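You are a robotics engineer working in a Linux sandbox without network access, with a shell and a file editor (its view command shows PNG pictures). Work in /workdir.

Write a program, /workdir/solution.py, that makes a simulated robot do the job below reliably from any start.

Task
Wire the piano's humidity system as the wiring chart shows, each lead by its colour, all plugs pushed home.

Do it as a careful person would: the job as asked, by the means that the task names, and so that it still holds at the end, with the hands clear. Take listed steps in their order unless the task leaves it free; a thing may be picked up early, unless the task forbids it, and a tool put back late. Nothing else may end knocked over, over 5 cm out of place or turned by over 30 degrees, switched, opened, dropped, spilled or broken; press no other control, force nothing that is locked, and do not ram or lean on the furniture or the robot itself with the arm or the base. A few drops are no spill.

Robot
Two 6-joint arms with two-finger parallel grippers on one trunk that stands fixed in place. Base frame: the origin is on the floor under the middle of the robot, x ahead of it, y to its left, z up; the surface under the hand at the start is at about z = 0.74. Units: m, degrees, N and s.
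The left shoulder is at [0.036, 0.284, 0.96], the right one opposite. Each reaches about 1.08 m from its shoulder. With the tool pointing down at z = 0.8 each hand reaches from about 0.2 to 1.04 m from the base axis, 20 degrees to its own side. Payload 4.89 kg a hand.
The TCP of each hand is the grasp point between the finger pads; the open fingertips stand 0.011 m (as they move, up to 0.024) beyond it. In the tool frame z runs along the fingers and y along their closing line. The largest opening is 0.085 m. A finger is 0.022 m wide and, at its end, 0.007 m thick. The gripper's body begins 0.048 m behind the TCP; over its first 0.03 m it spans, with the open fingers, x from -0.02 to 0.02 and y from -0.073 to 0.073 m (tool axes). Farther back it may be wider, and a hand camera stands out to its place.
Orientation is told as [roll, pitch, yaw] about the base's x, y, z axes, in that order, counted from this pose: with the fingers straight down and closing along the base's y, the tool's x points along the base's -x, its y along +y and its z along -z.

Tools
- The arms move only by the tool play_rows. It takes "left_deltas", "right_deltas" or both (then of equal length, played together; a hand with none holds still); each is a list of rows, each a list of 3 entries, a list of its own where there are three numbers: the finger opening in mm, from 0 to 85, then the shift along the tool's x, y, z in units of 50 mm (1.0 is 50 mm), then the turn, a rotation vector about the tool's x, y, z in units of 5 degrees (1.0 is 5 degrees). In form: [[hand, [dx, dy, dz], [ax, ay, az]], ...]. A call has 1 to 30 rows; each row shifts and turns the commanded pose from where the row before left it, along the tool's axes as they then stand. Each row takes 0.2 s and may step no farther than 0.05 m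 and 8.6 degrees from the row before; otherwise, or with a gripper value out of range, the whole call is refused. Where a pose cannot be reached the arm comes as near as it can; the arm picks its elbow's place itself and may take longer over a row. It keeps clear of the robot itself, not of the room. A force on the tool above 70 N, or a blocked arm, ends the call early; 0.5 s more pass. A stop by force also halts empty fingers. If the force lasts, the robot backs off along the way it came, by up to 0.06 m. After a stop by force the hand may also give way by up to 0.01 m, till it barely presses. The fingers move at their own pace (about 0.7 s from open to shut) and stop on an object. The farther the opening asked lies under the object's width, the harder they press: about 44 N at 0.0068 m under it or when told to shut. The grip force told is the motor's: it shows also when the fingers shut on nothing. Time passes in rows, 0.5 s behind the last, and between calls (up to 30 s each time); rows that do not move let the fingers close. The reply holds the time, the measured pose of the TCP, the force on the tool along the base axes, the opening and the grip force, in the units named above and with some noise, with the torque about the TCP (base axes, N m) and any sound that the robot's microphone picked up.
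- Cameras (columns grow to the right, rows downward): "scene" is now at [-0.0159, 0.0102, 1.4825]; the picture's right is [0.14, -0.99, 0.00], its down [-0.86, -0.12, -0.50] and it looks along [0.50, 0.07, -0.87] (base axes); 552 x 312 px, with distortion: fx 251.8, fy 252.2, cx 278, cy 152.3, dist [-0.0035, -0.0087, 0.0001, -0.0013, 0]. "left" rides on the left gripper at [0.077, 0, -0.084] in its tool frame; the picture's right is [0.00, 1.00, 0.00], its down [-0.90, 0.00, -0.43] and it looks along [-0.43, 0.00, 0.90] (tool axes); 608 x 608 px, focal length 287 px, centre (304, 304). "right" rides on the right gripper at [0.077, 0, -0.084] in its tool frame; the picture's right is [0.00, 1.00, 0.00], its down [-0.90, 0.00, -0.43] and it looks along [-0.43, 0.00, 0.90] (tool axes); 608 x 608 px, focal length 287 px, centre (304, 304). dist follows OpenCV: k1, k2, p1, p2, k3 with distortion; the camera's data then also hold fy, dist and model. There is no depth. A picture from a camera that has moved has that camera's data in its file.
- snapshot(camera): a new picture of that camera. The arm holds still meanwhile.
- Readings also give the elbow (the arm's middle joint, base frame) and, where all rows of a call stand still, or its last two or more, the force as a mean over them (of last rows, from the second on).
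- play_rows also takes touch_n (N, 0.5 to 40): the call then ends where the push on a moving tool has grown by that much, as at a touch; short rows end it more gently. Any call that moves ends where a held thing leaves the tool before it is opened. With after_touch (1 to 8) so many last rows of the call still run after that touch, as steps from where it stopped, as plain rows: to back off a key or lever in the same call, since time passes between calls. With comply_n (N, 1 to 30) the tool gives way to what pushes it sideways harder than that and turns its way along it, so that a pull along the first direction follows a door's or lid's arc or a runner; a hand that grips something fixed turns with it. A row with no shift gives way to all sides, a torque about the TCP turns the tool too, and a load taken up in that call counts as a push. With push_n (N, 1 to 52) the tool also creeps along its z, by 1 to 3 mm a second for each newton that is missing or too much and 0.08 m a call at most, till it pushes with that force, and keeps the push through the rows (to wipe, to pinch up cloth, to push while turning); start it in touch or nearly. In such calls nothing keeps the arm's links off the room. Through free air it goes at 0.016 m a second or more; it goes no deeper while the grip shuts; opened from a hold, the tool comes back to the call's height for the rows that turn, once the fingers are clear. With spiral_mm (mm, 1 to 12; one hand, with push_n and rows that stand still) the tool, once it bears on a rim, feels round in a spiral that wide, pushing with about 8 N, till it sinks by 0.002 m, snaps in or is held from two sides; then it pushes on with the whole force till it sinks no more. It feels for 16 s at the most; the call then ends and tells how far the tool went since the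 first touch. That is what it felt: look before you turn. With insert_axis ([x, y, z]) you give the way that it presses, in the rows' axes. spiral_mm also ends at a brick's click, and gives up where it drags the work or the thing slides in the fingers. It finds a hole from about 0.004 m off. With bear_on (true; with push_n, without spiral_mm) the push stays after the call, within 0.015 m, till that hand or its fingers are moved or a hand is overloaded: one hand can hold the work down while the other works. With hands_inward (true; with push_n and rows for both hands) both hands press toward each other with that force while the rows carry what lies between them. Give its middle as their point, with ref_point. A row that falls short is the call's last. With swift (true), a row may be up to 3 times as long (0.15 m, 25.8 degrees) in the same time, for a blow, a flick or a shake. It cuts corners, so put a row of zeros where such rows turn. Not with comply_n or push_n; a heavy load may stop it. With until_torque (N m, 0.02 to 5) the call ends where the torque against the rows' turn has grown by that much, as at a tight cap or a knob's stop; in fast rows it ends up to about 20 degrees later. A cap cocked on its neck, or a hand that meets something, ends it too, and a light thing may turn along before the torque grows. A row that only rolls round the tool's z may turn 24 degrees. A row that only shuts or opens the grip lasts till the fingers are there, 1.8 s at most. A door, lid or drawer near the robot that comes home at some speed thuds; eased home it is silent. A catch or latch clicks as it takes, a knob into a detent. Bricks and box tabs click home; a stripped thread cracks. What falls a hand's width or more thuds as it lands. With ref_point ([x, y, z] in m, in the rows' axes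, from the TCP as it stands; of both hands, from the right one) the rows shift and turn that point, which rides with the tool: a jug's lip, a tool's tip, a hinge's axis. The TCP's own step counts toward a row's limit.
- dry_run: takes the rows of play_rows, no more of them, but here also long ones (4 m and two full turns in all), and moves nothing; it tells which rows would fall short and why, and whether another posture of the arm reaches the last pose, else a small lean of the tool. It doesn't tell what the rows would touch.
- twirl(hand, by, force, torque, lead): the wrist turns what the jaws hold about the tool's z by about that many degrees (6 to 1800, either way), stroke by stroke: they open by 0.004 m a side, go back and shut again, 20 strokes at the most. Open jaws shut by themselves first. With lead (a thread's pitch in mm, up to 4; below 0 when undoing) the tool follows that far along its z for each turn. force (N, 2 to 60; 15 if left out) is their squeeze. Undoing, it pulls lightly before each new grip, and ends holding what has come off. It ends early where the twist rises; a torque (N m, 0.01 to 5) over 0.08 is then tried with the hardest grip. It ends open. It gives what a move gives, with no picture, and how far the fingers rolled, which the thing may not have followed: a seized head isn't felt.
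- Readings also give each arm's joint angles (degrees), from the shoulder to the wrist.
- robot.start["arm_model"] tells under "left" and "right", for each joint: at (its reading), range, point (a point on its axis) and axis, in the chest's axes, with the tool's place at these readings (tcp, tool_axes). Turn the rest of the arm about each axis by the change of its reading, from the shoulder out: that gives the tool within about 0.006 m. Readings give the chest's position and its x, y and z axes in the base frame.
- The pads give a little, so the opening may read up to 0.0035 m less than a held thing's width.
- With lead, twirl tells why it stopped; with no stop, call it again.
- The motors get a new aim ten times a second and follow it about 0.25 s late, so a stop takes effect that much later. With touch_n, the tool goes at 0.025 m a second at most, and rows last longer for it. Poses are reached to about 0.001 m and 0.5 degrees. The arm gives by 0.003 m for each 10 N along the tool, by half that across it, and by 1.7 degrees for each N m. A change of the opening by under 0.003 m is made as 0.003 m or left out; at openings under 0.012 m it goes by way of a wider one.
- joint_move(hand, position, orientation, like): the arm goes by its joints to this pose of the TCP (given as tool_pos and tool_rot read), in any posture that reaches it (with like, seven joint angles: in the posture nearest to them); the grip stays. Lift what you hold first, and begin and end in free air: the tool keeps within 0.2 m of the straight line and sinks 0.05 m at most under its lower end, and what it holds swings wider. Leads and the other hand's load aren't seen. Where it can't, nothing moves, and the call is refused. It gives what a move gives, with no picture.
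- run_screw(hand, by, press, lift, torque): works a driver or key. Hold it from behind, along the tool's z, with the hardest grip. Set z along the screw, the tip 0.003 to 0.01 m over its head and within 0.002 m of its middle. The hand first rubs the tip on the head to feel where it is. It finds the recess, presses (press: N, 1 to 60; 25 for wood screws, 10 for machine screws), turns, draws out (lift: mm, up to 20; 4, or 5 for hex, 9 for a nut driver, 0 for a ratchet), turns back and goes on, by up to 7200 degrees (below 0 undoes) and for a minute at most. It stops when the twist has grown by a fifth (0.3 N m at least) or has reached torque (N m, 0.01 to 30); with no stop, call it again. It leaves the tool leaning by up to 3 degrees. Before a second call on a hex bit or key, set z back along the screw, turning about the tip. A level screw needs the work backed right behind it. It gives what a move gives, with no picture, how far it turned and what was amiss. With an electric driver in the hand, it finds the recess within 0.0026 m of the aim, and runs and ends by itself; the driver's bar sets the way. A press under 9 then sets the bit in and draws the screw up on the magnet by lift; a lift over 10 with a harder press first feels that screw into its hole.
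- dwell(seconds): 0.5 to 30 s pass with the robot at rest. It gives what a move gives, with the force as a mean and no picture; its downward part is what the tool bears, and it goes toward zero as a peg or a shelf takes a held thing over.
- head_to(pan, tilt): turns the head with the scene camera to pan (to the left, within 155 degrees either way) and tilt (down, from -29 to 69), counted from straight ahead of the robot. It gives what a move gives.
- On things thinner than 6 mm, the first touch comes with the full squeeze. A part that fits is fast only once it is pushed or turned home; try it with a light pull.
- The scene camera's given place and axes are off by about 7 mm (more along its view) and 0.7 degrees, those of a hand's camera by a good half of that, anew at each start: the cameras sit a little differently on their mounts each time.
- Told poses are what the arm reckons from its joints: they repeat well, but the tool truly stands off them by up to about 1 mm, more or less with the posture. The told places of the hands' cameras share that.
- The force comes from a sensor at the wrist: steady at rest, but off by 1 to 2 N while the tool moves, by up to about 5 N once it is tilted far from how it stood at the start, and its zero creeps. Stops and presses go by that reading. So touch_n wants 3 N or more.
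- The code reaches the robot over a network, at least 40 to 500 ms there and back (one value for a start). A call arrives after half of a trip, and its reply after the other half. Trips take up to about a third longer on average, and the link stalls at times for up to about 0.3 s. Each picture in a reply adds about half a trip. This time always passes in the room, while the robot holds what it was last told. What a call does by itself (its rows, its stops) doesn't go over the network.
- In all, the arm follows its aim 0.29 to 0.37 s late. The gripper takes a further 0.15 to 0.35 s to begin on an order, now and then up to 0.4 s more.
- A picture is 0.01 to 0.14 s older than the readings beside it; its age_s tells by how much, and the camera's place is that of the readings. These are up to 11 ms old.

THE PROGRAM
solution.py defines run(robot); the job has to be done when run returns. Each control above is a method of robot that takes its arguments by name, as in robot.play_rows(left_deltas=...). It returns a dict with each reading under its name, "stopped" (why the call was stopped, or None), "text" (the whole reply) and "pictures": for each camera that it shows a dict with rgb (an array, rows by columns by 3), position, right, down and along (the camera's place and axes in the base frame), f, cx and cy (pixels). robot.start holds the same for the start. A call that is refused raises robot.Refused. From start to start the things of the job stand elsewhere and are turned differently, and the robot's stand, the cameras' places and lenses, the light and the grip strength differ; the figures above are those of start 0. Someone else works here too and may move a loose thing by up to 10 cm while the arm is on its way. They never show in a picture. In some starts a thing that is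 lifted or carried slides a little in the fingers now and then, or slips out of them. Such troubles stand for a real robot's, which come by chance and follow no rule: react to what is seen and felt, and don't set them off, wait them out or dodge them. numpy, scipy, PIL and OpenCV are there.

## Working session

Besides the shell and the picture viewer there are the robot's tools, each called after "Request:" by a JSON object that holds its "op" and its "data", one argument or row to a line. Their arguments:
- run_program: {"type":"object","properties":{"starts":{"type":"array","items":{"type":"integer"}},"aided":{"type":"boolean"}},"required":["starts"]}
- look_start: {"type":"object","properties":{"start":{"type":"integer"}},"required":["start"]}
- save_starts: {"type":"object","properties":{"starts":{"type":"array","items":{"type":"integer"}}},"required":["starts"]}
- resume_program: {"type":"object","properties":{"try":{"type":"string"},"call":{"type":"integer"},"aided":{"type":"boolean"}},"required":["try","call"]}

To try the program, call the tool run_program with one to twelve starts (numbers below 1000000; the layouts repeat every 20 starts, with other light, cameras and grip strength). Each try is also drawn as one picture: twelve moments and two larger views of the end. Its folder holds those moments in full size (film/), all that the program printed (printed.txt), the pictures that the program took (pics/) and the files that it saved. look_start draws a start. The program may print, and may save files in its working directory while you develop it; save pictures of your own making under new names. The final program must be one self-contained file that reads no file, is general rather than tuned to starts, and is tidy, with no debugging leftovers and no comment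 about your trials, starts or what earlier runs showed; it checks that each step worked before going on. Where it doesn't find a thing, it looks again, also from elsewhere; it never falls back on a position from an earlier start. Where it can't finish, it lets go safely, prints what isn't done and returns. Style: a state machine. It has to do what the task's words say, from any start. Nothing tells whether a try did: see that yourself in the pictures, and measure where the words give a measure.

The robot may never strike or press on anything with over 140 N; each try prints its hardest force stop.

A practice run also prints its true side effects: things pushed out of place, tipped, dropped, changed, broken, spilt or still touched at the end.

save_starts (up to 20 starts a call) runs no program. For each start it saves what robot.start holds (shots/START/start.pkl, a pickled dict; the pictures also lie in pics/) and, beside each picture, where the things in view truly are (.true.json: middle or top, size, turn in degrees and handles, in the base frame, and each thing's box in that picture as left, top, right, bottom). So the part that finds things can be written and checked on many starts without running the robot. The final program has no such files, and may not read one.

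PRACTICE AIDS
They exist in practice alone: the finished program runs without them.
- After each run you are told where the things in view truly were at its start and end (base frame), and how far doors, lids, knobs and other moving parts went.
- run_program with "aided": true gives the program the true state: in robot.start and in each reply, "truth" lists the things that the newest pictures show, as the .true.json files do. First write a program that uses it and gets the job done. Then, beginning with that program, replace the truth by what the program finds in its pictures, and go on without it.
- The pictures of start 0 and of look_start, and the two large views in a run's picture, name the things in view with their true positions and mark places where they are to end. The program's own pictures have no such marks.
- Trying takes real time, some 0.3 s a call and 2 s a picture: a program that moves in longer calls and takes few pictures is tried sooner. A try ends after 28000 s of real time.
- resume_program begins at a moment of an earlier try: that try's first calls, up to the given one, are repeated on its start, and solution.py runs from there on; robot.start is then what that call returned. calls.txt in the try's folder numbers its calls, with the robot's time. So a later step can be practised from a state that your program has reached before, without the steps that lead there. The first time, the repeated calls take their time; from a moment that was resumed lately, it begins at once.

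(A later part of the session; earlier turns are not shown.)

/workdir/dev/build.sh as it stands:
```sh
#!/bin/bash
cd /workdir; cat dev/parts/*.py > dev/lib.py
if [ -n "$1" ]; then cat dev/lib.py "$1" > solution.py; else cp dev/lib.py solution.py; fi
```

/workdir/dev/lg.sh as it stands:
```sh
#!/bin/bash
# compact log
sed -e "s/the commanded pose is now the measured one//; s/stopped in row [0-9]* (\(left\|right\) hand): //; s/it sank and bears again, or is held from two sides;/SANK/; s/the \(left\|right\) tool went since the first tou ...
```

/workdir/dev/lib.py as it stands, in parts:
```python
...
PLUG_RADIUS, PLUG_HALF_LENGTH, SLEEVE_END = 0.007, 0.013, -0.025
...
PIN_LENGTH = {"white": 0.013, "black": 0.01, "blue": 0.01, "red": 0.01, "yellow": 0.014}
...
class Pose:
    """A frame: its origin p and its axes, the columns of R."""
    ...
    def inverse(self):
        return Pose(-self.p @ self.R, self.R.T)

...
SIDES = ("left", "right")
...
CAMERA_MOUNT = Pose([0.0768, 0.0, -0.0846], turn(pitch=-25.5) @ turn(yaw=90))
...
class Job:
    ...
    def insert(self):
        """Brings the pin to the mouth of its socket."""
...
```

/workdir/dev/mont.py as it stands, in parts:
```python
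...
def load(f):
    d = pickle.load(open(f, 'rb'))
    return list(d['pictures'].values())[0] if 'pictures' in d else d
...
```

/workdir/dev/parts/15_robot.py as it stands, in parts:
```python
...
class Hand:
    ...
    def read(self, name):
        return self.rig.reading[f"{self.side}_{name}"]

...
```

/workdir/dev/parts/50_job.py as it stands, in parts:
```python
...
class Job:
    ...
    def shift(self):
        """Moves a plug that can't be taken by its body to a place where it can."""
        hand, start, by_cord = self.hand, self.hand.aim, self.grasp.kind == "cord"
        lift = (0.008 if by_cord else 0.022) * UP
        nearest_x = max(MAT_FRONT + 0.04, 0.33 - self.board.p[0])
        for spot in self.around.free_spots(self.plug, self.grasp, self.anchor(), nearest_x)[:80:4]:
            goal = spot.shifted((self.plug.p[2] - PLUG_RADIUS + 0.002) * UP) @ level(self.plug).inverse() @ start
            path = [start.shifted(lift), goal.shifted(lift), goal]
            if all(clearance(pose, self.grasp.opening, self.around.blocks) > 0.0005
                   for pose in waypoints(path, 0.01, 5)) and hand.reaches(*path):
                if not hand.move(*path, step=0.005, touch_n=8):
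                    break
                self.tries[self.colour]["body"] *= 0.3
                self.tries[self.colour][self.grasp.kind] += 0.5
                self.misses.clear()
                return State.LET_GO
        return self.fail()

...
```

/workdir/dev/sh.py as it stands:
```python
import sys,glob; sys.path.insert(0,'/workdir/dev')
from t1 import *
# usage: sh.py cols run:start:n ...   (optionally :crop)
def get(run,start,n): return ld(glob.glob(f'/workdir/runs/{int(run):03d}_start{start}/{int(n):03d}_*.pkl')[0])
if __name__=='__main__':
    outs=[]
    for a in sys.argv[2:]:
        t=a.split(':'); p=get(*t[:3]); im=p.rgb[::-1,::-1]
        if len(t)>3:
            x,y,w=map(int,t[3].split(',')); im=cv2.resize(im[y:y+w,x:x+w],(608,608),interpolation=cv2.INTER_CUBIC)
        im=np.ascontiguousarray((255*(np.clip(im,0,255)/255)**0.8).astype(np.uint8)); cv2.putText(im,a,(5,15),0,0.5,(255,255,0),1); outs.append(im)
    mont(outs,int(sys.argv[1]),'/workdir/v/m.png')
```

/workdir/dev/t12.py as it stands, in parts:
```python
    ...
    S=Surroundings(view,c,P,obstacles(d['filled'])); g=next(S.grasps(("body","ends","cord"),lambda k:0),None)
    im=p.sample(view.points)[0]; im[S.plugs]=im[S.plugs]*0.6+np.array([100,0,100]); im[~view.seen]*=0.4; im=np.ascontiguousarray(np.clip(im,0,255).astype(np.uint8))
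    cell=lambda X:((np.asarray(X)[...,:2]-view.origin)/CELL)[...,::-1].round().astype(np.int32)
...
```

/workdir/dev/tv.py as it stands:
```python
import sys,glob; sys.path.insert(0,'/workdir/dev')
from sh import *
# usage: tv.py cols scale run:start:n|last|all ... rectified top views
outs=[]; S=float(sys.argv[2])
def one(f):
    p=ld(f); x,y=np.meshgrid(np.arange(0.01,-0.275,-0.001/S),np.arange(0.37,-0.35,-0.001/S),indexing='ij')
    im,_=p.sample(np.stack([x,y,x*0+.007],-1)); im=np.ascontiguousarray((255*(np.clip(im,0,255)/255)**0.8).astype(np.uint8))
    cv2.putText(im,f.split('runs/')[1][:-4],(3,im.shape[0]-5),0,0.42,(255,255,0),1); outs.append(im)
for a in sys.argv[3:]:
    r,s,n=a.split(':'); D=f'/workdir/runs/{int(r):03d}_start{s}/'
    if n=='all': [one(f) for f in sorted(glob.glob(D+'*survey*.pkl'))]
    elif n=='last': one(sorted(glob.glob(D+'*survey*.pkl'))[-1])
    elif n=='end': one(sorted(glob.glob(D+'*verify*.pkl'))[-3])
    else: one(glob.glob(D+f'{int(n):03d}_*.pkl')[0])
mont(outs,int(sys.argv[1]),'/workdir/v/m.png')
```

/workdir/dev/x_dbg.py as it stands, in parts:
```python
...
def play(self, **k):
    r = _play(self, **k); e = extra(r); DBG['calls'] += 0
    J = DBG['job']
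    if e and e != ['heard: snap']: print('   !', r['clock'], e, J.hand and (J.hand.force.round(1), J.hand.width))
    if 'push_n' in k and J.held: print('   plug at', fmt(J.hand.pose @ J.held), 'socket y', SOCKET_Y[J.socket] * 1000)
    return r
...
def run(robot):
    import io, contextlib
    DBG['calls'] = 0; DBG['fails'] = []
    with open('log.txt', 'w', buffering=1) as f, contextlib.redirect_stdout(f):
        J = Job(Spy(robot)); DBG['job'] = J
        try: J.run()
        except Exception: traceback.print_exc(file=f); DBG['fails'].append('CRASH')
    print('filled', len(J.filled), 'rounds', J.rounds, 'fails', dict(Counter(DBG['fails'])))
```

```bash
cd /workdir; python - <<'EOF'
import pickle,glob,numpy as np,sys
sys.path.insert(0,'dev')
from lib import *
for D in sorted(glob.glob('runs/014_start*')):
    out={}; err={'left':[],'right':[]}
    for f in sorted(glob.glob(D+'/*reach*.pkl')):
        d=pickle.load(open(f,'rb')); B=Pose(*d['board']); m=CAMERA_MOUNT.inverse()@Pose(*d['tool']).inverse()@Pose(*d['cam'])
        mm=Pose(*d['tool']).inverse()@Pose(*d['cam'])
        out[d['side']]=(B.p*1000).round(1).tolist()+[round(B.yaw,2)], ((mm.p-CAMERA_MOUNT.p)*1000).round(1).tolist()
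    print(D[-7:],*['%s %s'%(k[0],v) for k,v in sorted(out.items())])
EOF
```

```text
start10 l ([536.0, -95.3, 740.7, 0.08], [0.9, -0.6, -0.9]) r ([534.4, -96.6, 740.3, 0.0], [0.7, -3.0, 2.2])
start12 l ([583.9, 54.3, 740.6, -0.06], [-1.8, 0.0, 5.2]) r ([583.3, 55.4, 740.8, -0.1], [-3.7, -0.4, 3.8])
start13 l ([534.3, -95.7, 740.4, -0.03], [-4.1, 3.7, 3.7]) r ([532.7, -94.9, 740.9, 0.01], [0.4, 2.0, -0.5])
start14 l ([635.7, 55.1, 741.1, 0.11], [-0.3, 0.6, 1.6]) r ([635.1, 54.0, 740.0, -0.03], [-2.1, -3.9, -7.0])
start17 l ([584.2, -44.3, 740.9, 0.03], [0.5, -0.7, -5.7]) r ([585.5, -43.5, 741.8, -0.02], [2.9, 1.1, -1.3])
start19 l ([534.7, 54.9, 739.8, -0.1], [0.7, 2.2, -1.0]) r ([535.5, 55.3, 739.9, -0.01], [1.0, 0.4, 0.3])
_start2 l ([583.9, -45.8, 740.9, -0.06], [2.1, 2.2, -9.8]) r ([583.0, -44.0, 740.4, -0.03], [2.9, 1.4, -1.4])
_start6 l ([533.4, -45.5, 740.4, 0.05], [-3.4, 0.3, 5.8]) r ([531.3, -45.2, 739.7, -0.01], [-1.5, 2.1, -0.5])
_start8 l ([583.4, 105.4, 739.8, -0.09], [-0.4, 3.2, -3.4]) r ([584.2, 106.3, 740.8, -0.13], [-0.9, 0.2, -5.2])
_start9 l ([635.1, 54.7, 740.2, -0.01], [0.0, 1.1, 1.2]) r ([634.0, 53.7, 740.5, 0.03], [-3.8, 2.8, 2.2])
```

```bash
cd /workdir; python - <<'EOF'
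import pickle,glob,numpy as np,sys
sys.path.insert(0,'dev')
from lib import *
for s in (6,13,17):
  D=f'runs/014_start{s}'
  for side in SIDES:
    rows=[]
    fs=sorted(glob.glob(D+'/*.pkl'))
    for f,g in zip(fs,fs[1:]):
        if 'reach' not in f or 'carry' not in g: continue
        d=pickle.load(open(f,'rb')); e=pickle.load(open(g,'rb'))
        if d['side']!=side: continue
        B=Pose(*d['board']); P=B@Pose(*e['plug']); c=d['colour']
        t=min((np.array(it['centre']) for it in d['truth'] if it['name']==c+' plug'),key=lambda p:np.linalg.norm(p-P.p))
        mid=P.out([(SLEEVE_END+0.013+PIN_LENGTH[c])/2,0,0])
        rows.append('y%.0f %s'%(P.yaw,((mid-t)*1000).round(1)))
    print(s,side,*rows)
EOF
```

```text
6 left y69 [-1.1 -0.7  0.5] y101 [-1.1 -0.2  0.8] y114 [-0.7 -0.6  0.7] y91 [-0.9 -0.3  0.2] y104 [-0.8 -1.4  0.9]
6 right y-90 [-3.5  0.2 -0.2] y-67 [-2.5 -0.2 -0.1] y-77 [-3.5  0.2  0.1] y-88 [-2.6 -0.2  0.2] y-105 [-3.4 -0.2  0.3]
13 left y86 [ 0.1  0.3 -0.1] y52 [-0.1 -0.9  0.5] y91 [-0.4 -1.3  1. ] y93 [-0.4 -0.8  0.3] y90 [-0.3 -0.7  0.9]
13 right y-69 [-1.9 -0.6  0.7] y-80 [-1.3 -0.2  0.5] y-77 [-1.2 -0.2  0.3] y-97 [-1.4 -0.   0.4] y-99 [-1.2  0.5  0.7]
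17 left y102 [-0.4  1.1  0.7] y80 [-0.3  1.3  0.5] y88 [-0.2  0.8  0. ] y93 [-0.9  1.3  0.2] y90 [-0.3  0.8  0.5]
17 right y-96 [0.9 0.5 0.9] y-66 [1.2 1.1 1. ] y-107 [1.  1.5 0.6] y-96 [0.5 0.8 1. ] y-106 [1.8 0.9 1. ]
```

```bash
cd /workdir; dev/build.sh dev/x_dbg.py; sed -i 's/Surroundings(view,c,P,obstacles(d\[.filled.\]))/Surroundings(view,c,P,d["filled"])/' dev/t12.py; sed -i 's/im\[~view.seen\]\*=0.4;/im[~view.seen]*=0.4; im[S.hanging>0.5]=(255,128,0);/' dev/t12.py; cd dev; python t12.py 14:2:28 14:2:43 14:2:67 14:2:96 14:2:93 14:6:58 14:6:72 14:8:41 14:8:54 14:9:18 14:12:21 14:12:44 14:12:57 14:17:33 14:19:33 14:19:41
```

```text
14:2:28 1.4; 14:2:43 1.5; 14:2:67 1.8; 14:2:96 2.3; 14:2:93 2.3; 14:6:58 1.3; 14:6:72 1.5; 14:8:41 1.7; 14:8:54 1.5; 14:9:18 1.1; 14:12:21 1.4; 14:12:44 1.9; 14:12:57 1.5; 14:17:33 1.2; 14:19:33 0.9; 14:19:41 1.4; 
```

View /workdir/v/m.png

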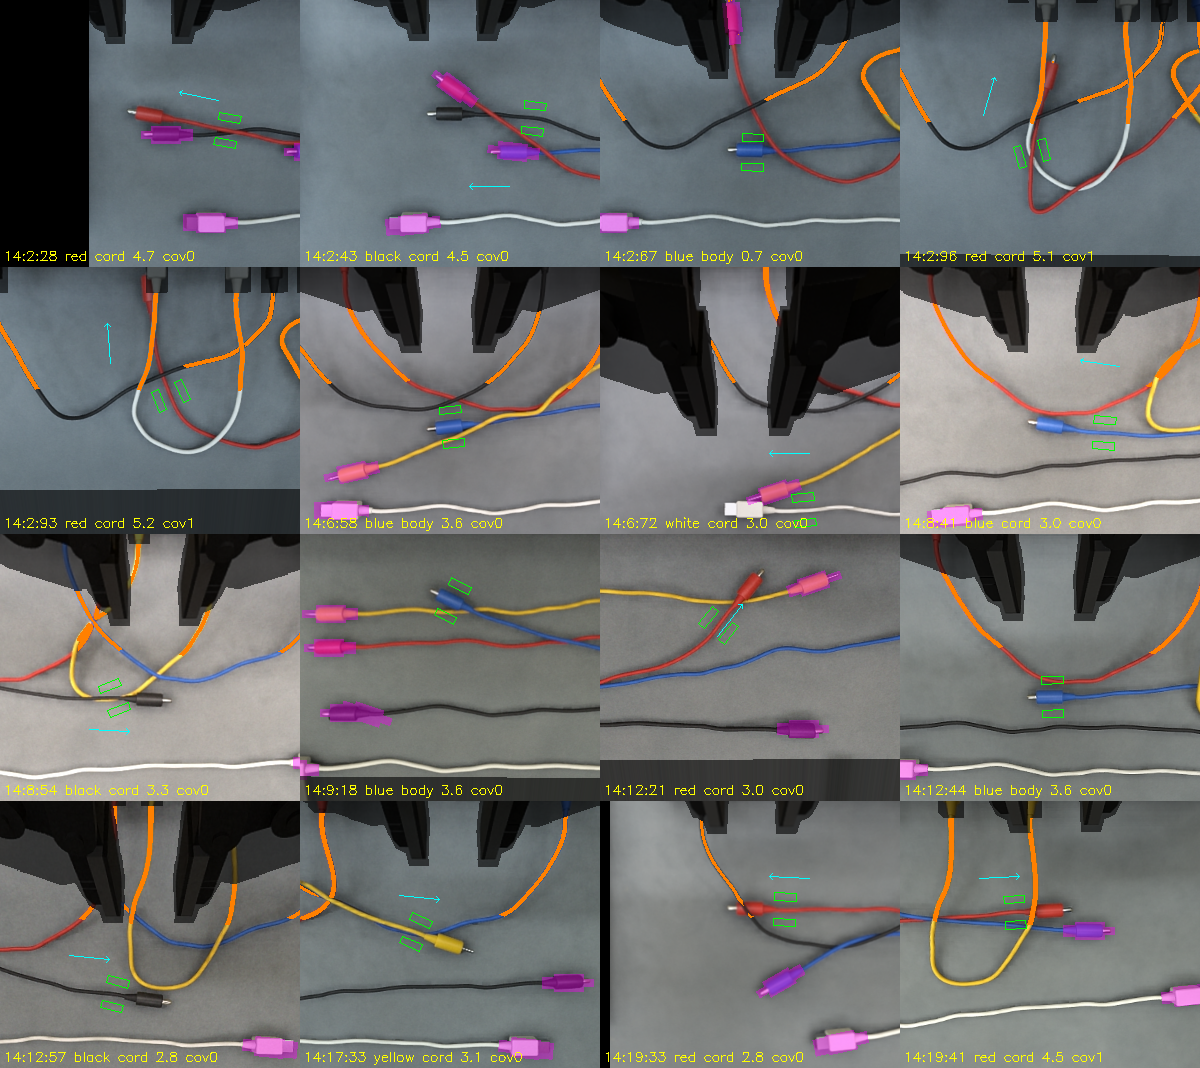

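```bash
cd /workdir; sed -i 's/lift = (0.008 if by_cord else 0.022) \* UP/lift = (0.014 if by_cord else 0.022) * UP/' dev/parts/50_job.py; python - <<'EOF'
s=open('/workdir/dev/x_dbg.py').read()
s=s.replace("""    if e and e != ['heard: snap']: print(""","""    e = [l.replace("the force on the tool changed by as much as was asked; the commanded pose now lies on the row's line, as far along as the tool got", 'TOUCH') for l in e]
    if e and e != ['heard: snap']: print(""")
s=s.replace("print('filled', len(J.filled), 'rounds', J.rounds,","print('filled', len(J.filled), 'rounds', J.rounds, 'sounds', dict(J.rig.sounds),")
open('/workdir/dev/x_dbg.py','w').write(s)
EOF
dev/build.sh dev/x_dbg.py; python -c "import solution"
```

```text
(no output)
```

Request:
{"op": "run_program", "data": {
  "starts": [20,21,22,23,24,25,26,27]
}}

```text
start 20: the program ran to its end; ended at 512 s after 237 calls; force stops 0; side effects: none; picture: runs/015_start20/film.png
truly, at the start (base frame, m): black lead middle [0.455, 0.087, 0.744]; black plug middle [0.401, 0.293, 0.747], turned 13.0 degrees; black plug middle [0.497, -0.122, 0.747], turned -177.0 degrees; red lead middle [0.42, -0.038, 0.743]; red plug middle [0.414, 0.176, 0.747], turned 2.0 degrees; red plug middle [0.425, -0.252, 0.747], turned -178.0 degrees; white lead middle [0.288, 0.006, 0.743]; white plug middle [0.292, 0.221, 0.747], turned -1.0 degrees; white plug middle [0.284, -0.21, 0.747], turned 179.0 degrees; yellow lead middle [0.466, -0.039, 0.743]; yellow plug middle [0.48, 0.17, 0.747], turned 14.0 degrees; yellow plug middle [0.462, -0.247, 0.747], turned -162.0 degrees; blue lead middle [0.376, -0.055, 0.743]; blue plug middle [0.37, 0.159, 0.747], turned 2.0 degrees; blue plug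 middle [0.382, -0.268, 0.747], turned -178.0 degrees; felt buffer middle [0.612, 0.35, 0.749], turned -90.0 degrees
truly, at the end (base frame, m): black lead middle [0.443, 0.078, 0.765]; black plug middle [0.52, 0.229, 0.782], turned -88.0 degrees; black plug middle [0.52, -0.013, 0.782], turned -90.0 degrees; red lead middle [0.424, 0.041, 0.761]; red plug middle [0.521, 0.158, 0.782], turned -90.0 degrees; red plug middle [0.521, -0.077, 0.782], turned -90.0 degrees; white lead middle [0.41, 0.059, 0.762]; white plug middle [0.522, 0.089, 0.782], turned -90.0 degrees; white plug middle [0.522, 0.019, 0.782], turned -90.0 degrees; yellow lead middle [0.43, -0.102, 0.761]; yellow plug middle [0.523, -0.109, 0.782], turned -91.0 degrees; yellow plug middle [0.523, -0.177, 0.782], turned -90.0 degrees; blue lead middle [0.425, -0.167, 0.763]; blue plug middle [0.521, -0.045, 0.783], turned -90.0 degrees; blue plug middle [0.52, -0.287, 0.782], turned -90.0 degrees; polish bottle middle [0.325, -0.57, 0.799], turned -90.0 degrees
filled 10 rounds 12 sounds {'snap': 1, 'heard': 10} fails {}

start 21: the program ran to its end; ended at 645 s after 296 calls; force stops 0; side effects: none; picture: runs/015_start21/film.png
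truly, at the start (base frame, m): black lead middle [0.4, 0.102, 0.744]; black plug middle [0.394, 0.313, 0.747], turned -11.0 degrees; black plug middle [0.422, -0.109, 0.747], turned -180.0 degrees; red lead middle [0.51, 0.174, 0.743]; red plug middle [0.491, 0.387, 0.747], turned 5.0 degrees; red plug middle [0.531, -0.038, 0.747], turned -175.0 degrees; white lead middle [0.403, 0.034, 0.743]; white plug middle [0.415, 0.249, 0.747], turned -1.0 degrees; white plug middle [0.393, -0.181, 0.747], turned 177.0 degrees; yellow lead middle [0.566, 0.177, 0.743]; yellow plug middle [0.561, 0.393, 0.747], turned 1.0 degrees; yellow plug middle [0.571, -0.039, 0.747], turned -179.0 degrees; blue lead middle [0.503, 0.06, 0.743]; blue plug middle [0.489, 0.273, 0.747], turned 4.0 degrees; blue plug middle [0.517, -0.154, 0.747], turned -176.0 degrees; pedal box cover middle [0.532, 0.545, 0.768], turned 0.0 degrees
truly, at the end (base frame, m): black lead middle [0.525, 0.259, 0.762]; black plug middle [0.621, 0.137, 0.783], turned -91.0 degrees; red lead middle [0.526, 0.188, 0.758]; red plug middle [0.62, 0.308, 0.782], turned -90.0 degrees; red plug middle [0.621, 0.073, 0.781], turned -89.0 degrees; white lead middle [0.509, 0.208, 0.761]; white plug middle [0.621, 0.239, 0.781], turned -90.0 degrees; white plug middle [0.622, 0.169, 0.782], turned -90.0 degrees; yellow lead middle [0.523, 0.029, 0.759]; yellow plug middle [0.623, 0.041, 0.782], turned -90.0 degrees; yellow plug middle [0.623, -0.027, 0.782], turned -90.0 degrees; blue lead middle [0.524, -0.017, 0.764]; blue plug middle [0.62, 0.105, 0.782], turned -90.0 degrees; blue plug middle [0.621, -0.137, 0.782], turned -90.0 degrees; key brush middle [0.425, -0.585, 0.77], turned -70.0 degrees; brass paste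 tin middle [0.425, -0.495, 0.761], turned -90.0 degrees
filled 10 rounds 17 sounds {'snap': 1, 'heard': 10} fails {'reach:red:cord': 1, 'carry:blue:body': 1, 'reach:black:cord': 1}

start 22: the program ran to its end; ended at 695 s after 348 calls; force stops 0; side effects: none; picture: runs/015_start22/film.png
truly, at the start (base frame, m): black lead middle [0.449, 0.037, 0.743]; black plug middle [0.443, 0.25, 0.747], turned 0.0 degrees; black plug middle [0.476, -0.174, 0.747], turned -165.0 degrees; red lead middle [0.509, 0.054, 0.743]; red plug middle [0.477, 0.265, 0.747], turned 9.0 degrees; red plug middle [0.543, -0.157, 0.747], turned -171.0 degrees; white lead middle [0.354, -0.008, 0.743]; white plug middle [0.354, 0.207, 0.747], turned 0.0 degrees; white plug middle [0.353, -0.224, 0.747], turned 180.0 degrees; yellow lead middle [0.538, -0.067, 0.743]; yellow plug middle [0.556, 0.149, 0.747], turned -5.0 degrees; yellow plug middle [0.52, -0.282, 0.747], turned 175.0 degrees; blue lead middle [0.436, -0.106, 0.743]; blue plug middle [0.426, 0.108, 0.747], turned 3.0 degrees; blue plug middle [0.447, -0.32, 0.747], turned -177.0 degrees; wiring chart middle [0.87, -0.047, 0.873], turned -93.0 degrees
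truly, at the end (base frame, m): black lead middle [0.475, 0.095, 0.761]; black plug middle [0.569, 0.229, 0.782], turned -86.0 degrees; black plug middle [0.571, -0.013, 0.782], turned -92.0 degrees; red lead middle [0.475, 0.034, 0.758]; red plug middle [0.571, 0.158, 0.782], turned -89.0 degrees; red plug middle [0.571, -0.077, 0.782], turned -91.0 degrees; white lead middle [0.459, 0.053, 0.762]; white plug middle [0.572, 0.089, 0.782], turned -90.0 degrees; white plug middle [0.572, 0.019, 0.782], turned -90.0 degrees; yellow lead middle [0.521, -0.084, 0.776]; yellow plug middle [0.573, -0.109, 0.782], turned -91.0 degrees; yellow plug middle [0.573, -0.177, 0.782], turned -90.0 degrees; blue lead middle [0.476, -0.17, 0.762]; blue plug middle [0.57, -0.045, 0.781], turned -92.0 degrees; blue plug middle [0.57, -0.287, 0.782], turned -90.0 degrees; polish bottle middle [0.375, -0.57, 0.799], turned -90.0 degrees
filled 10 rounds 20 sounds {'snap': 1, 'heard': 10} fails {'push:yellow:body': 1, 'shift:red:cord': 1, 'inspect:blue:None': 1, 'carry:blue:body': 1, 'reach:blue:body': 1}

start 23: the program ran to its end; ended at 685 s after 349 calls; force stops 0; side effects: none; picture: runs/015_start23/film.png
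truly, at the start (base frame, m): black lead middle [0.372, 0.213, 0.743]; black plug middle [0.338, 0.424, 0.747], turned 8.0 degrees; black plug middle [0.402, 0.001, 0.747], turned -171.0 degrees; red lead middle [0.509, 0.196, 0.743]; red plug middle [0.469, 0.406, 0.747], turned 10.0 degrees; red plug middle [0.553, -0.013, 0.747], turned -171.0 degrees; white lead middle [0.383, 0.054, 0.744]; white plug middle [0.382, 0.27, 0.747], turned -3.0 degrees; white plug middle [0.396, -0.161, 0.747], turned -176.0 degrees; yellow lead middle [0.531, 0.124, 0.743]; yellow plug middle [0.509, 0.339, 0.747], turned 6.0 degrees; yellow plug middle [0.552, -0.091, 0.747], turned -173.0 degrees; blue lead middle [0.466, 0.046, 0.743]; blue plug middle [0.436, 0.257, 0.747], turned 8.0 degrees; blue plug middle [0.497, -0.166, 0.747], turned -172.0 degrees; pedal box cover middle [0.482, 0.545, 0.768], turned 0.0 degrees
truly, at the end (base frame, m): black lead middle [0.474, 0.255, 0.767]; black plug middle [0.57, 0.38, 0.781], turned 82.0 degrees; black plug middle [0.571, 0.137, 0.782], turned 96.0 degrees; red lead middle [0.476, 0.19, 0.761]; red plug middle [0.571, 0.308, 0.782], turned 90.0 degrees; red plug middle [0.571, 0.073, 0.782], turned 90.0 degrees; white lead middle [0.46, 0.207, 0.761]; white plug middle [0.572, 0.239, 0.782], turned -90.0 degrees; white plug middle [0.572, 0.169, 0.782], turned -90.0 degrees; yellow lead middle [0.49, 0.038, 0.756]; yellow plug middle [0.573, 0.041, 0.782], turned -90.0 degrees; yellow plug middle [0.573, -0.027, 0.782], turned -90.0 degrees; blue lead middle [0.477, 0.006, 0.766]; blue plug middle [0.57, 0.104, 0.783], turned -87.0 degrees; blue plug middle [0.569, -0.136, 0.782], turned -92.0 degrees; key brush middle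 [0.375, -0.585, 0.77], turned -70.0 degrees
filled 10 rounds 20 sounds {'snap': 1, 'heard': 10} fails {'carry:blue:body': 1, 'push:blue:body': 1, 'inspect:black:None': 1, 'carry:black:body': 1}

start 24: the program ran to its end; ended at 553 s after 278 calls; force stops 0; side effects: none; picture: runs/015_start24/film.png
truly, at the start (base frame, m): black lead middle [0.379, -0.008, 0.743]; black plug middle [0.382, 0.206, 0.747], turned -1.0 degrees; black plug middle [0.374, -0.221, 0.747], turned 179.0 degrees; red lead middle [0.492, -0.049, 0.745]; red plug middle [0.493, 0.159, 0.747], turned 17.0 degrees; red plug middle [0.47, -0.26, 0.747], turned -176.0 degrees; white lead middle [0.368, -0.097, 0.743]; white plug middle [0.372, 0.118, 0.747], turned -2.0 degrees; white plug middle [0.364, -0.313, 0.747], turned 179.0 degrees; yellow lead middle [0.509, 0.063, 0.743]; yellow plug middle [0.5, 0.279, 0.747], turned 2.0 degrees; yellow plug middle [0.526, -0.152, 0.747], turned -173.0 degrees; blue lead middle [0.481, -0.033, 0.743]; blue plug middle [0.434, 0.175, 0.747], turned 3.0 degrees; blue plug middle [0.533, -0.239, 0.747], turned -167.0 degrees; pedal box cover middle [0.482, 0.395, 0.768], turned 0.0 degrees
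truly, at the end (base frame, m): black lead middle [0.474, 0.109, 0.763]; black plug middle [0.571, 0.23, 0.782], turned -90.0 degrees; black plug middle [0.57, -0.013, 0.782], turned -91.0 degrees; red lead middle [0.475, 0.032, 0.763]; red plug middle [0.571, 0.158, 0.782], turned -90.0 degrees; red plug middle [0.571, -0.077, 0.782], turned -90.0 degrees; white lead middle [0.46, 0.058, 0.762]; white plug middle [0.572, 0.089, 0.782], turned -90.0 degrees; white plug middle [0.572, 0.019, 0.782], turned -90.0 degrees; yellow lead middle [0.474, -0.105, 0.761]; yellow plug middle [0.573, -0.109, 0.782], turned -90.0 degrees; yellow plug middle [0.573, -0.177, 0.782], turned -90.0 degrees; blue lead middle [0.476, -0.159, 0.765]; blue plug middle [0.57, -0.045, 0.783], turned -90.0 degrees; blue plug middle [0.571, -0.287, 0.782], turned -91.0 degrees; polish bottle middle [0.375, -0.57, 0.799], turned -90.0 degrees
filled 10 rounds 15 sounds {'snap': 1, 'heard': 10} fails {}

start 25: the program ran to its end; ended at 504 s after 267 calls; force stops 0; side effects: none; picture: runs/015_start25/film.png
truly, at the start (base frame, m): black lead middle [0.393, 0.242, 0.743]; black plug middle [0.459, 0.445, 0.747], turned -17.0 degrees; black plug middle [0.325, 0.039, 0.747], turned 162.0 degrees; red lead middle [0.426, 0.12, 0.743]; red plug middle [0.405, 0.332, 0.747], turned 12.0 degrees; red plug middle [0.426, -0.093, 0.747], turned -180.0 degrees; white lead middle [0.29, 0.075, 0.743]; white plug middle [0.297, 0.291, 0.747], turned -2.0 degrees; white plug middle [0.283, -0.14, 0.747], turned 178.0 degrees; yellow lead middle [0.491, 0.075, 0.743]; yellow plug middle [0.502, 0.29, 0.747], turned -3.0 degrees; yellow plug middle [0.479, -0.141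, 0.747], turned 177.0 degrees; blue lead middle [0.373, 0.081, 0.744]; blue plug middle [0.392, 0.294, 0.747], turned -5.0 degrees; blue plug middle [0.351, -0.131, 0.747], turned 174.0 degrees; wiring chart middle [0.814, 0.047, 0.873], turned -88.0 degrees
truly, at the end (base frame, m): black lead middle [0.45, 0.217, 0.775]; black plug middle [0.52, 0.378, 0.782], turned -83.0 degrees; black plug middle [0.521, 0.137, 0.782], turned -89.0 degrees; red lead middle [0.425, 0.188, 0.76]; red plug middle [0.521, 0.308, 0.782], turned -78.0 degrees; red plug middle [0.521, 0.073, 0.782], turned -90.0 degrees; white lead middle [0.41, 0.209, 0.764]; white plug middle [0.522, 0.239, 0.782], turned -90.0 degrees; white plug middle [0.523, 0.169, 0.782], turned -90.0 degrees; yellow lead middle [0.414, 0.021, 0.761]; yellow plug middle [0.522, 0.041, 0.782], turned -90.0 degrees; yellow plug middle [0.523, -0.027, 0.782], turned -90.0 degrees; blue lead middle [0.428, 0.001, 0.767]; blue plug middle [0.52, 0.105, 0.782], turned -90.0 degrees; blue plug middle [0.52, -0.137, 0.782], turned -91.0 degrees; key brush middle [0.325, -0.585, 0.77], turned -70.0 degrees
filled 10 rounds 14 sounds {'snap': 1, 'heard': 10} fails {}

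start 26: the program ran to its end; ended at 820 s after 395 calls; force stops 0; side effects: none; picture: runs/015_start26/film.png
truly, at the start (base frame, m): black lead middle [0.469, 0.047, 0.743]; black plug middle [0.45, 0.26, 0.747], turned 6.0 degrees; black plug middle [0.483, -0.166, 0.747], turned -175.0 degrees; red lead middle [0.498, -0.085, 0.743]; red plug middle [0.498, 0.128, 0.747], turned 1.0 degrees; red plug middle [0.493, -0.299, 0.747], turned 178.0 degrees; white lead middle [0.29, -0.049, 0.743]; white plug middle [0.283, 0.167, 0.747], turned 2.0 degrees; white plug middle [0.296, -0.264, 0.747], turned -178.0 degrees; yellow lead middle [0.473, -0.076, 0.745]; yellow plug middle [0.515, 0.135, 0.747], turned -16.0 degrees; yellow plug middle [0.463, -0.291, 0.747], turned -180.0 degrees; blue lead middle [0.364, 0.033, 0.743]; blue plug middle [0.356, 0.246, 0.747], turned 2.0 degrees; blue plug middle [0.372, -0.181, 0.747], turned -178.0 degrees; felt buffer middle [0.612, 0.35, 0.749], turned -90.0 degrees
truly, at the end (base frame, m): black lead middle [0.426, 0.11, 0.76]; black plug middle [0.52, 0.23, 0.782], turned -90.0 degrees; black plug middle [0.52, -0.013, 0.783], turned -92.0 degrees; red lead middle [0.422, 0.034, 0.76]; red plug middle [0.521, 0.158, 0.782], turned -89.0 degrees; red plug middle [0.519, -0.076, 0.781], turned -89.0 degrees; white lead middle [0.409, 0.059, 0.761]; white plug middle [0.521, 0.089, 0.782], turned -91.0 degrees; white plug middle [0.522, 0.019, 0.782], turned -90.0 degrees; yellow lead middle [0.422, -0.108, 0.76]; yellow plug middle [0.523, -0.109, 0.782], turned -90.0 degrees; yellow plug middle [0.523, -0.177, 0.782], turned -90.0 degrees; blue lead middle [0.424, -0.167, 0.764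]; blue plug middle [0.521, -0.045, 0.782], turned -90.0 degrees; blue plug middle [0.52, -0.287, 0.782], turned -90.0 degrees; polish bottle middle [0.325, -0.57, 0.799], turned -90.0 degrees
filled 10 rounds 23 sounds {'snap': 1, 'heard': 10} fails {'reach:yellow:ends': 1, 'reach:red:cord': 1, 'shift:black:cord': 2, 'inspect:black:None': 2, 'reach:black:cord': 1}

start 27: the program ran to its end; ended at 534 s after 268 calls; force stops 0; side effects: none; picture: runs/015_start27/film.png
truly, at the start (base frame, m): black lead middle [0.427, -0.013, 0.743]; black plug middle [0.415, 0.2, 0.747], turned 3.0 degrees; black plug middle [0.437, -0.227, 0.747], turned -177.0 degrees; red lead middle [0.607, 0.046, 0.744]; red plug middle [0.593, 0.258, 0.747], turned -2.0 degrees; red plug middle [0.597, -0.163, 0.747], turned 161.0 degrees; white lead middle [0.414, -0.095, 0.743]; white plug middle [0.405, 0.121, 0.747], turned 2.0 degrees; white plug middle [0.422, -0.31, 0.747], turned -178.0 degrees; yellow lead middle [0.595, -0.073, 0.743]; yellow plug middle [0.605, 0.141, 0.747], turned 7.0 degrees; yellow plug middle [0.577, -0.288, 0.747], turned 178.0 degrees; blue lead middle [0.498, -0.089, 0.743]; blue plug middle [0.474, 0.124, 0.747], turned 6.0 degrees; blue plug middle [0.521, -0.301, 0.747], turned -174.0 degrees; key cleaner bottle middle [0.5, -0.57, 0.788], turned -90.0 degrees
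truly, at the end (base frame, m): black lead middle [0.525, 0.108, 0.763]; black plug middle [0.621, 0.23, 0.782], turned -90.0 degrees; black plug middle [0.62, -0.013, 0.783], turned -91.0 degrees; red lead middle [0.525, 0.041, 0.762]; red plug middle [0.62, 0.158, 0.783], turned 90.0 degrees; red plug middle [0.621, -0.077, 0.782], turned 90.0 degrees; white lead middle [0.509, 0.058, 0.762]; white plug middle [0.622, 0.089, 0.782], turned -90.0 degrees; white plug middle [0.621, 0.019, 0.783], turned -90.0 degrees; yellow lead middle [0.52, -0.13, 0.764]; yellow plug middle [0.622, -0.109, 0.782], turned -90.0 degrees; yellow plug middle [0.623, -0.177, 0.782], turned -90.0 degrees; blue lead middle [0.527, -0.156, 0.762]; blue plug middle [0.62, -0.045, 0.782], turned -89.0 degrees; blue plug middle [0.62, -0.287, 0.783], turned -90.0 degrees; polish bottle middle [0.425, -0.57, 0.799], turned -90.0 degrees
filled 10 rounds 14 sounds {'snap': 1, 'heard': 10} fails {'push:yellow:body': 1}
```

```bash
cd /workdir; for s in 21 22 23 27; do echo "== $s"; dev/lg.sh runs/015_start$s/log.txt 190 | grep -B5 -A3 "FAIL in \(carry\|push\)" | grep -v "survey => INSPECT\|^--"; done
```

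```text
== 21
   fit #41 (-157.2 115.5 7.0 y82 p0.0) q0.95 d (-0.4 -0.8 -0.0 y-2 p0.0)
[299s c142 #41] inspect => REACH left body op26 cost 3.61 cov False low 4.0
   fit #42 (-157.6 115.4 7.1 y82 p0.1) q0.95 d (-0.2 0.4 0.1 y0 p0.0)
[309s c146 #42] reach => CARRY left body op26 cost 3.61 cov False low 4.1 w13.5 off [0.4 0.8 0.3] F [ 0.9 -0.3  0.7]
   fit #43 (-96.3 0.2 40.4 y1 p-2.0) q1.00 d (-3.9 0.2 -1.2 y0 p-2.3)
   FAIL in carry line 1105 blue body
[320s c148 #43] carry => PUT_BACK  w14.1 F [0.9 0.2 0.2] at [-99.   0.  64.]
[331s c149 #43] put_back => LET_GO 
== 22
[45s c28 #11] reach => CARRY right body op26 cost 0.87 cov False low 2.8 w13.4 off [-0.1 -0.8 -0. ] F [-0.  -0.3  1. ]
   fit #12 (-93.4 -132.7 41.6 y-1 p1.2) q1.00 d (0.2 -0.1 -0.5 y-1 p1.0)
[50s c30 #12] carry => INSERT  w14.1 F [-0.7 -0.7  0.5] at [-100. -133.   65.]
   socket [ 0.  -0.1  0.2]
[54s c33 #13] insert => PUSH 
   FAIL in push line 1140 yellow body
[62s c38 #13] push => LET_GO  gap -1.3 w13.4 F [-3.4 -0.4  1.9] at [ -18. -132.   63.]
[66s c40 #13] survey => VERIFY yellow -> SENSOR (-64.8 -236.0 8.0 y-94 p1.1)
   check SENSOR (-4.4 -0.2 -0.1 y0 p-0.5) [0.98, 1.0, 0.73]
   fit #70 (-145.8 77.5 7.0 y86 p0.0) q0.85 d (-1.6 0.6 0.0 y2 p0.0)
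[502s c259 #70] inspect => REACH left body op26 cost 3.61 cov False low 4.0
   fit #71 (-145.5 77.3 7.8 y87 p1.9) q0.74 d (-0.1 -0.3 0.8 y0 p1.8)
[512s c263 #71] reach => CARRY left body op26 cost 3.61 cov False low 5.2 w13.4 off [ 0.4  0.2 -0.6] F [ 0.   1.3 -0.2]
   ! 518.0 ['TOUCH'] (([ 0.8,  4.6, -1. ]), 0.0141)
   FAIL in carry line 1099 blue body
[518s c264 #71] carry => PUT_BACK  w14.1 F [ 0.8  4.6 -1. ] at [-124.   36.  104.]
[524s c265 #71] put_back => LET_GO 
== 23
   fit #44 (-152.5 114.8 7.0 y80 p0.0) q0.91 d (0.8 -0.4 0.0 y2 p0.0)
[302s c158 #44] inspect => REACH left body op26 cost 3.61 cov False low 4.0
   fit #45 (-152.7 114.7 7.8 y79 p0.1) q0.91 d (-0.1 0.2 0.8 y-0 p0.1)
[311s c162 #45] reach => CARRY left body op26 cost 3.61 cov False low 4.8 w13.9 off [ 0.5 -0.2 -0.4] F [-0.4  0.4  1.5]
   fit #46 (-96.7 -0.6 39.2 y0 p-1.3) q0.97 d (-3.5 0.0 -2.2 y0 p-1.3)
   FAIL in carry line 1105 blue body
[321s c164 #46] carry => PUT_BACK  w13.9 F [0.5 0.1 0.9] at [-100.   -1.   64.]
[332s c165 #46] put_back => LET_GO 
[374s c189 #52] reach => CARRY left body op26 cost 3.61 cov False low 5.6 w13.6 off [ 0.1 -0.5  0.6] F [0.1 0.8 1.2]
   fit #53 (-92.3 -1.0 41.8 y0 p0.2) q1.00 d (0.2 0.1 0.1 y0 p-0.0)
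[383s c191 #53] carry => INSERT  w13.6 F [0.4 0.4 1.1] at [-99.  -1.  64.]
   socket [ 0.  -0.1 -0.1]
[386s c194 #54] insert => PUSH 
   FAIL in push line 1140 blue body
[395s c199 #54] push => LET_GO  gap 0.2 w13.6 F [-2.8 -0.9  1.5] at [-20.  -0.  63.]
[398s c201 #54] survey => VERIFY blue -> 3 (-150.2 68.0 7.9 y84 p2.5)
   check 3 (-3.8 -0.0 -1.0 y-0 p-3.1) [1.0, 1.0, 1.0]
   fit #77 (-161.1 -84.9 7.0 y-105 p-0.0) q0.56 d (1.9 0.3 0.0 y-3 p-0.0)
[550s c285 #77] inspect => REACH right body op26 cost 3.61 cov False low 4.0
   fit #78 (-158.8 -85.4 7.4 y-97 p-0.3) q0.82 d (-0.2 2.4 0.4 y8 p-0.3)
[560s c289 #78] reach => CARRY right body op26 cost 3.61 cov False low 4.3 w13.6 off [0.4 0.5 0.8] F [-0.   0.4  0.5]
   ! 568.0 ['TOUCH'] (([ 0.4, -3.3, -1. ]), 0.0136)
   FAIL in carry line 1099 black body
[568s c290 #78] carry => PUT_BACK  w13.6 F [ 0.4 -3.3 -1. ] at [-110.    8.  103.]
[576s c291 #78] put_back => LET_GO 
== 27
[47s c28 #11] reach => CARRY right body op22 cost 1.57 cov False low 3.1 w13.6 off [-0.2 -0.3  0.4] F [-0.2 -0.4  0.5]
   fit #12 (-94.8 -133.2 42.5 y-1 p-0.2) q1.00 d (-0.3 -0.0 0.2 y-0 p-0.4)
[52s c30 #12] carry => INSERT  w13.6 F [-0.2 -0.9  0. ] at [-101. -133.   65.]
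   socket [ 0. -0. -0.]
[56s c33 #13] insert => PUSH 
   FAIL in push line 1140 yellow body
[65s c38 #13] push => LET_GO  gap -4.9 w0.0 F [-4.3 -1.9  0.2] at [ -14. -131.   72.]
[68s c40 #13] survey => VERIFY yellow -> SENSOR (-57.7 -241.6 7.7 y-91 p3.3)
   check SENSOR (-5.6 0.2 0.3 y0 p-1.6) [0.71, 1.0, 1.0]
```

```bash
cd /workdir; python dev/tv.py 2 1.0 15:25:last 15:23:last 15:22:last 15:26:last; grep -h "check" runs/015_start2[356]/log.txt | sed 's/\[.*//; s/check//' | tr -s ' \n' ' '
```

```text
 3 (-3.8 -0.0 -1.0 y-0 p-3.1) POWER (2.0 -0.2 -0.8 y0 p-2.0) HEATER (0.4 -0.1 0.3 y-0 p0.4) LIGHTS (0.6 -0.3 0.0 y-0 p-0.5) 1 (0.4 -0.1 0.6 y0 p1.0) 2 (0.4 -0.3 0.2 y0 p-0.1) 3 (-0.3 -0.9 1.3 y2 p2.0) 4 (0.4 -0.2 0.6 y0 p-0.4) 5 (0.2 -0.1 0.0 y0 p-0.2) SENSOR (0.4 -0.2 0.5 y-0 p-0.3) HUMIDIFIER (-1.4 0.6 0.1 y-2 p-0.2) POWER (1.6 -1.9 0.3 y6 p-0.1) HEATER (0.2 -0.2 0.3 y1 p-0.2) LIGHTS (0.3 0.1 0.2 y-0 p2.0) 1 (0.3 0.1 0.5 y-0 p1.4) 2 (-0.1 -0.3 0.3 y0 p-0.1) 3 (-0.6 0.3 0.7 y-1 p1.2) 4 (-0.1 0.1 0.4 y-0 p0.1) 5 (-0.3 0.1 -0.5 y-0 p-0.0) SENSOR (0.4 -0.1 -0.1 y0 p-0.2) HUMIDIFIER (0.8 -0.0 -0.2 y-1 p0.8) POWER (2.0 0.2 0.3 y-0 p0.9) HEATER (0.3 -0.4 0.1 y1 p0.2) LIGHTS (-0.7 0.3 -0.2 y-1 p-0.4) 1 (0.6 -0.0 -0.6 y0 p-0.1) 2 (-0.1 -0.1 0.5 y-0 p2.7) 3 (0.5 -0.2 -0.1 y0 p-0.0) 4 (-1.6 0.9 -0.5 y-3 p-1.4) 5 (0.9 -0.1 -0.1 y-0 p-0.2) SENSOR (0.9 -0.2 -0.1 y0 p-0.2) HUMIDIFIER (0.1 -0.3 0.0 y-0 p0.2) 
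```

View /workdir/v/m.png

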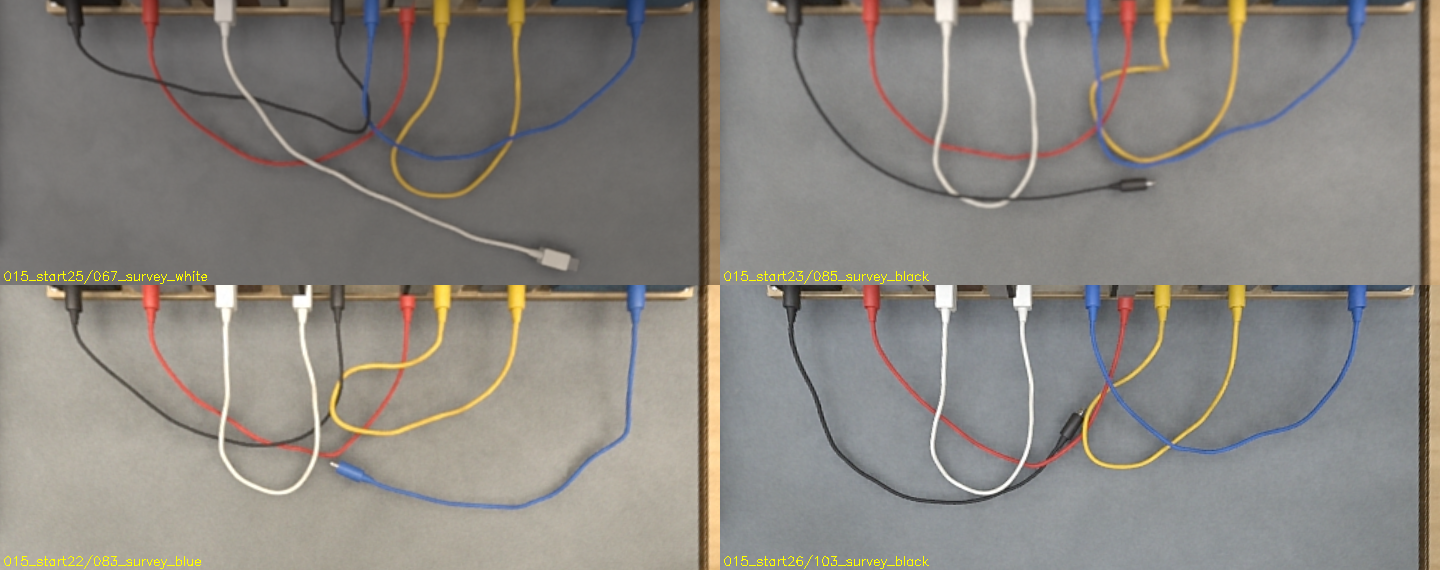

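```bash
cd /workdir; for s in 21 22 23 26; do echo "== $s"; dev/lg.sh runs/015_start$s/log.txt 150 | grep -B3 -A1 "FAIL in \(inspect\|reach\|shift\)" | grep -v "^--\|FAIL"| sed 's/ cov.*low/ low/'; done; grep -B6 "push => " runs/015_start26/log.txt | grep -A6 "socket\b" | grep "push =>" | cut -c1-90
```

```text
== 21
   fit #25 (-106.0 -145.0 7.0 y-78 p0.0) q0.93 d (1.0 -0.2 -0.0 y0 p0.0)
[165s c80 #25] inspect => REACH right cord op18 cost 4.42 low 0.0
   ! 172.2 ['TOUCH'] (([ 0.6, -0.3,  1.5]), 0.0183)
[172s c83 #26] reach => LET_GO right cord op18 cost 4.42 low 0.0 w18.3 off [0.3 0.2 3.3] F [ 0.6 -0.3  1.5]
[464s c215 #60] survey => INSPECT black -> 2 (-218.0 -60.0 7.0 y-102 p-0.0)
   fit #61 (-217.9 -58.0 7.0 y-100 p0.0) q1.00 d (-1.0 -0.1 -0.0 y2 p0.0)
[467s c218 #61] inspect => REACH left cord op18 cost 2.79 low 0.0
[478s c222 #62] reach => LET_GO left cord op18 cost 2.79 low 0.0 w5.7 off [ 0.7 -0.2 -0.3] F [0.5 0.5 0.4]
== 22
   ! 199.4 ['TOUCH'] (([0. , 0.4, 0.1]), 0.0182)
[201s c109 #29] reach => SHIFT left cord op18 cost 2.97 low 0.0 w3.2 off [-0.4  0.2  0.3] F [0.2 0.9 0.1]
   ! 205.5 ['TOUCH'] (([0.2, 0.5, 1.1]), 0.0032)
[206s c111 #29] shift => LET_GO  w3.2 F [0.2 0.5 1.1] at [-156.  161.   39.]
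[427s c222 #59] push => LET_GO  gap 0.3 w16.0 F [-1.1  0.1 -2. ] at [-20.  64.  63.]
[440s c229 #61] survey => INSPECT blue -> 3 (-143.0 -79.0 7.0 y-84 p-0.0)
   fit #62 (-147.5 -58.2 7.0 y107 p-0.0) q0.16 d (-0.0 0.6 -0.0 y-1 p-0.0)
[448s c232 #62] inspect => SURVEY 
   fit #73 (-146.3 74.3 7.0 y84 p-0.0) q0.91 d (-0.8 0.2 -0.0 y-0 p-0.0)
[534s c272 #73] inspect => REACH left body op26 cost 3.61 low 4.0
   fit #74 (-146.2 74.2 9.5 y84 p1.1) q0.87 d (-0.1 -0.1 2.5 y0 p1.1)
[543s c276 #74] reach => LET_GO left body op26 cost 3.61 low 6.8 w3.2 off [ 1.3 -0.4  5.5] F [ 0.   2.  11.3]
== 23
[526s c269 #71] push => LET_GO  gap 0.3 w13.9 F [-0.5 -0.1 -2.3] at [-20. 275.  63.]
[531s c273 #72] survey => INSPECT black -> 2 (-156.0 -68.0 7.0 y72 p-0.0)
   fit #73 (-154.3 -66.1 7.0 y67 p-0.0) q0.49 d (2.0 0.1 -0.0 y1 p-0.0)
[534s c275 #73] inspect => SURVEY 
== 26
   fit #15 (-17.6 183.0 7.0 y78 p0.0) q1.00 d (1.1 -0.2 0.0 y0 p0.0)
[78s c43 #15] inspect => REACH left ends op40 cost 6.14 low 8.8
   fit #16 (-17.7 183.1 7.9 y78 p0.5) q0.70 d (0.0 0.1 0.9 y-0 p0.4)
[87s c47 #16] reach => LET_GO left ends op40 cost 6.14 low 9.5 w23.2 off [ 0.7  0.5 -0.1] F [-0.3 -0.6  0.5]
[248s c126 #36] survey => INSPECT red -> 4 (-73.0 -146.0 7.0 y-66 p-0.0)
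   fit #37 (-72.6 -145.7 7.0 y-65 p0.1) q0.93 d (-2.4 0.4 -0.0 y1 p0.1)
[256s c130 #37] inspect => REACH right cord op18 cost 2.79 low 0.0
[266s c134 #38] reach => LET_GO right cord op18 cost 2.79 low 0.0 w5.6 off [ 0.  -0.5  0.2] F [-0.   0.1  1.1]
[582s c285 #78] inspect => REACH right cord op18 cost 5.93 low 0.0
[593s c289 #79] reach => SHIFT right cord op18 cost 5.93 low 0.0 w3.1 off [0.  0.2 0.1] F [-1.4  0.3  0.6]
   ! 596.7 ['TOUCH'] (([ 2. , -2.6,  0.7]), 0.0031)
[597s c291 #79] shift => LET_GO  w3.1 F [ 2.  -2.6  0.7] at [-133.   55.   42.]
[624s c303 #83] survey => INSPECT black -> 2 (-26.0 316.0 7.0 y18 p-0.0)
[632s c306 #84] inspect => SURVEY 
[648s c315 #88] survey => INSPECT black -> 2 (-114.2 -2.7 7.0 y-66 p-0.0)
[651s c318 #89] inspect => REACH right cord op18 cost 4.67 low 0.0
   ! 661.4 ['TOUCH'] (([-1.5,  0.1,  1.9]), 0.0185)
[661s c321 #90] reach => LET_GO right cord op18 cost 4.67 low 0.0 w18.5 off [ 0.9 -0.2  2.9] F [-1.5  0.1  1.9]
[687s c333 #94] survey => INSPECT black -> 2 (-26.0 316.0 7.0 y18 p-0.0)
[705s c339 #96] inspect => SURVEY 
[730s c352 #101] inspect => REACH right cord op18 cost 4.47 low 0.0
[742s c356 #102] reach => SHIFT right cord op18 cost 4.47 low 0.0 w2.8 off [ 0.3 -0.9  1.3] F [-1.9 -1.3  3.5]
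   ! 746.0 ['TOUCH'] (([ 2.6, -0.6,  1.3]), 0.0028)
[746s c358 #102] shift => LET_GO  w2.8 F [ 2.6 -0.6  1.3] at [-172.   48.   42.]
[63s c35 #13] push => LET_GO  gap -1.4 w13.7 F [-4.3  1.2  0.9] at [ -19. -132.   63.] (cp
[181s c91 #27] push => LET_GO  gap -0.5 w13.7 F [-0.2  0.   0.3] at [-19. -64.  63.] (cpu 
[242s c122 #35] push => LET_GO  gap 0.2 w14.0 F [-1.7  2.8 -2.1] at [-21. 203.  63.] (cpu 
[331s c165 #46] push => LET_GO  gap -0.7 w14.0 F [-1.7 -0.6  2.6] at [-20. -32.  64.] (cpu
[368s c184 #51] push => LET_GO  gap -0.5 w14.0 F [-0.8 -0.2 -2.3] at [-19. 275.  64.] (cpu
[406s c203 #56] push => LET_GO  gap -0.2 w14.0 F [-1.4  0.5  0.4] at [ -20. -243.   62.] (
[450s c222 #61] push => LET_GO  gap -0.4 w14.0 F [-4.2  0.1 -0.7] at [-20.  -0.  63.] (cpu
[483s c240 #66] push => LET_GO  gap 0.1 w16.0 F [ 1.6 -0.3 -0.1] at [-21. 134.  63.] (cpu 
[533s c259 #71] push => LET_GO  gap -0.3 w16.0 F [2.5 0.3 0.1] at [-21.  65.  62.] (cpu 0.
[784s c376 #107] push => LET_GO  gap -0.4 w13.7 F [-1.4 -0.   0.2] at [-19.  32.  66.] (cp
```

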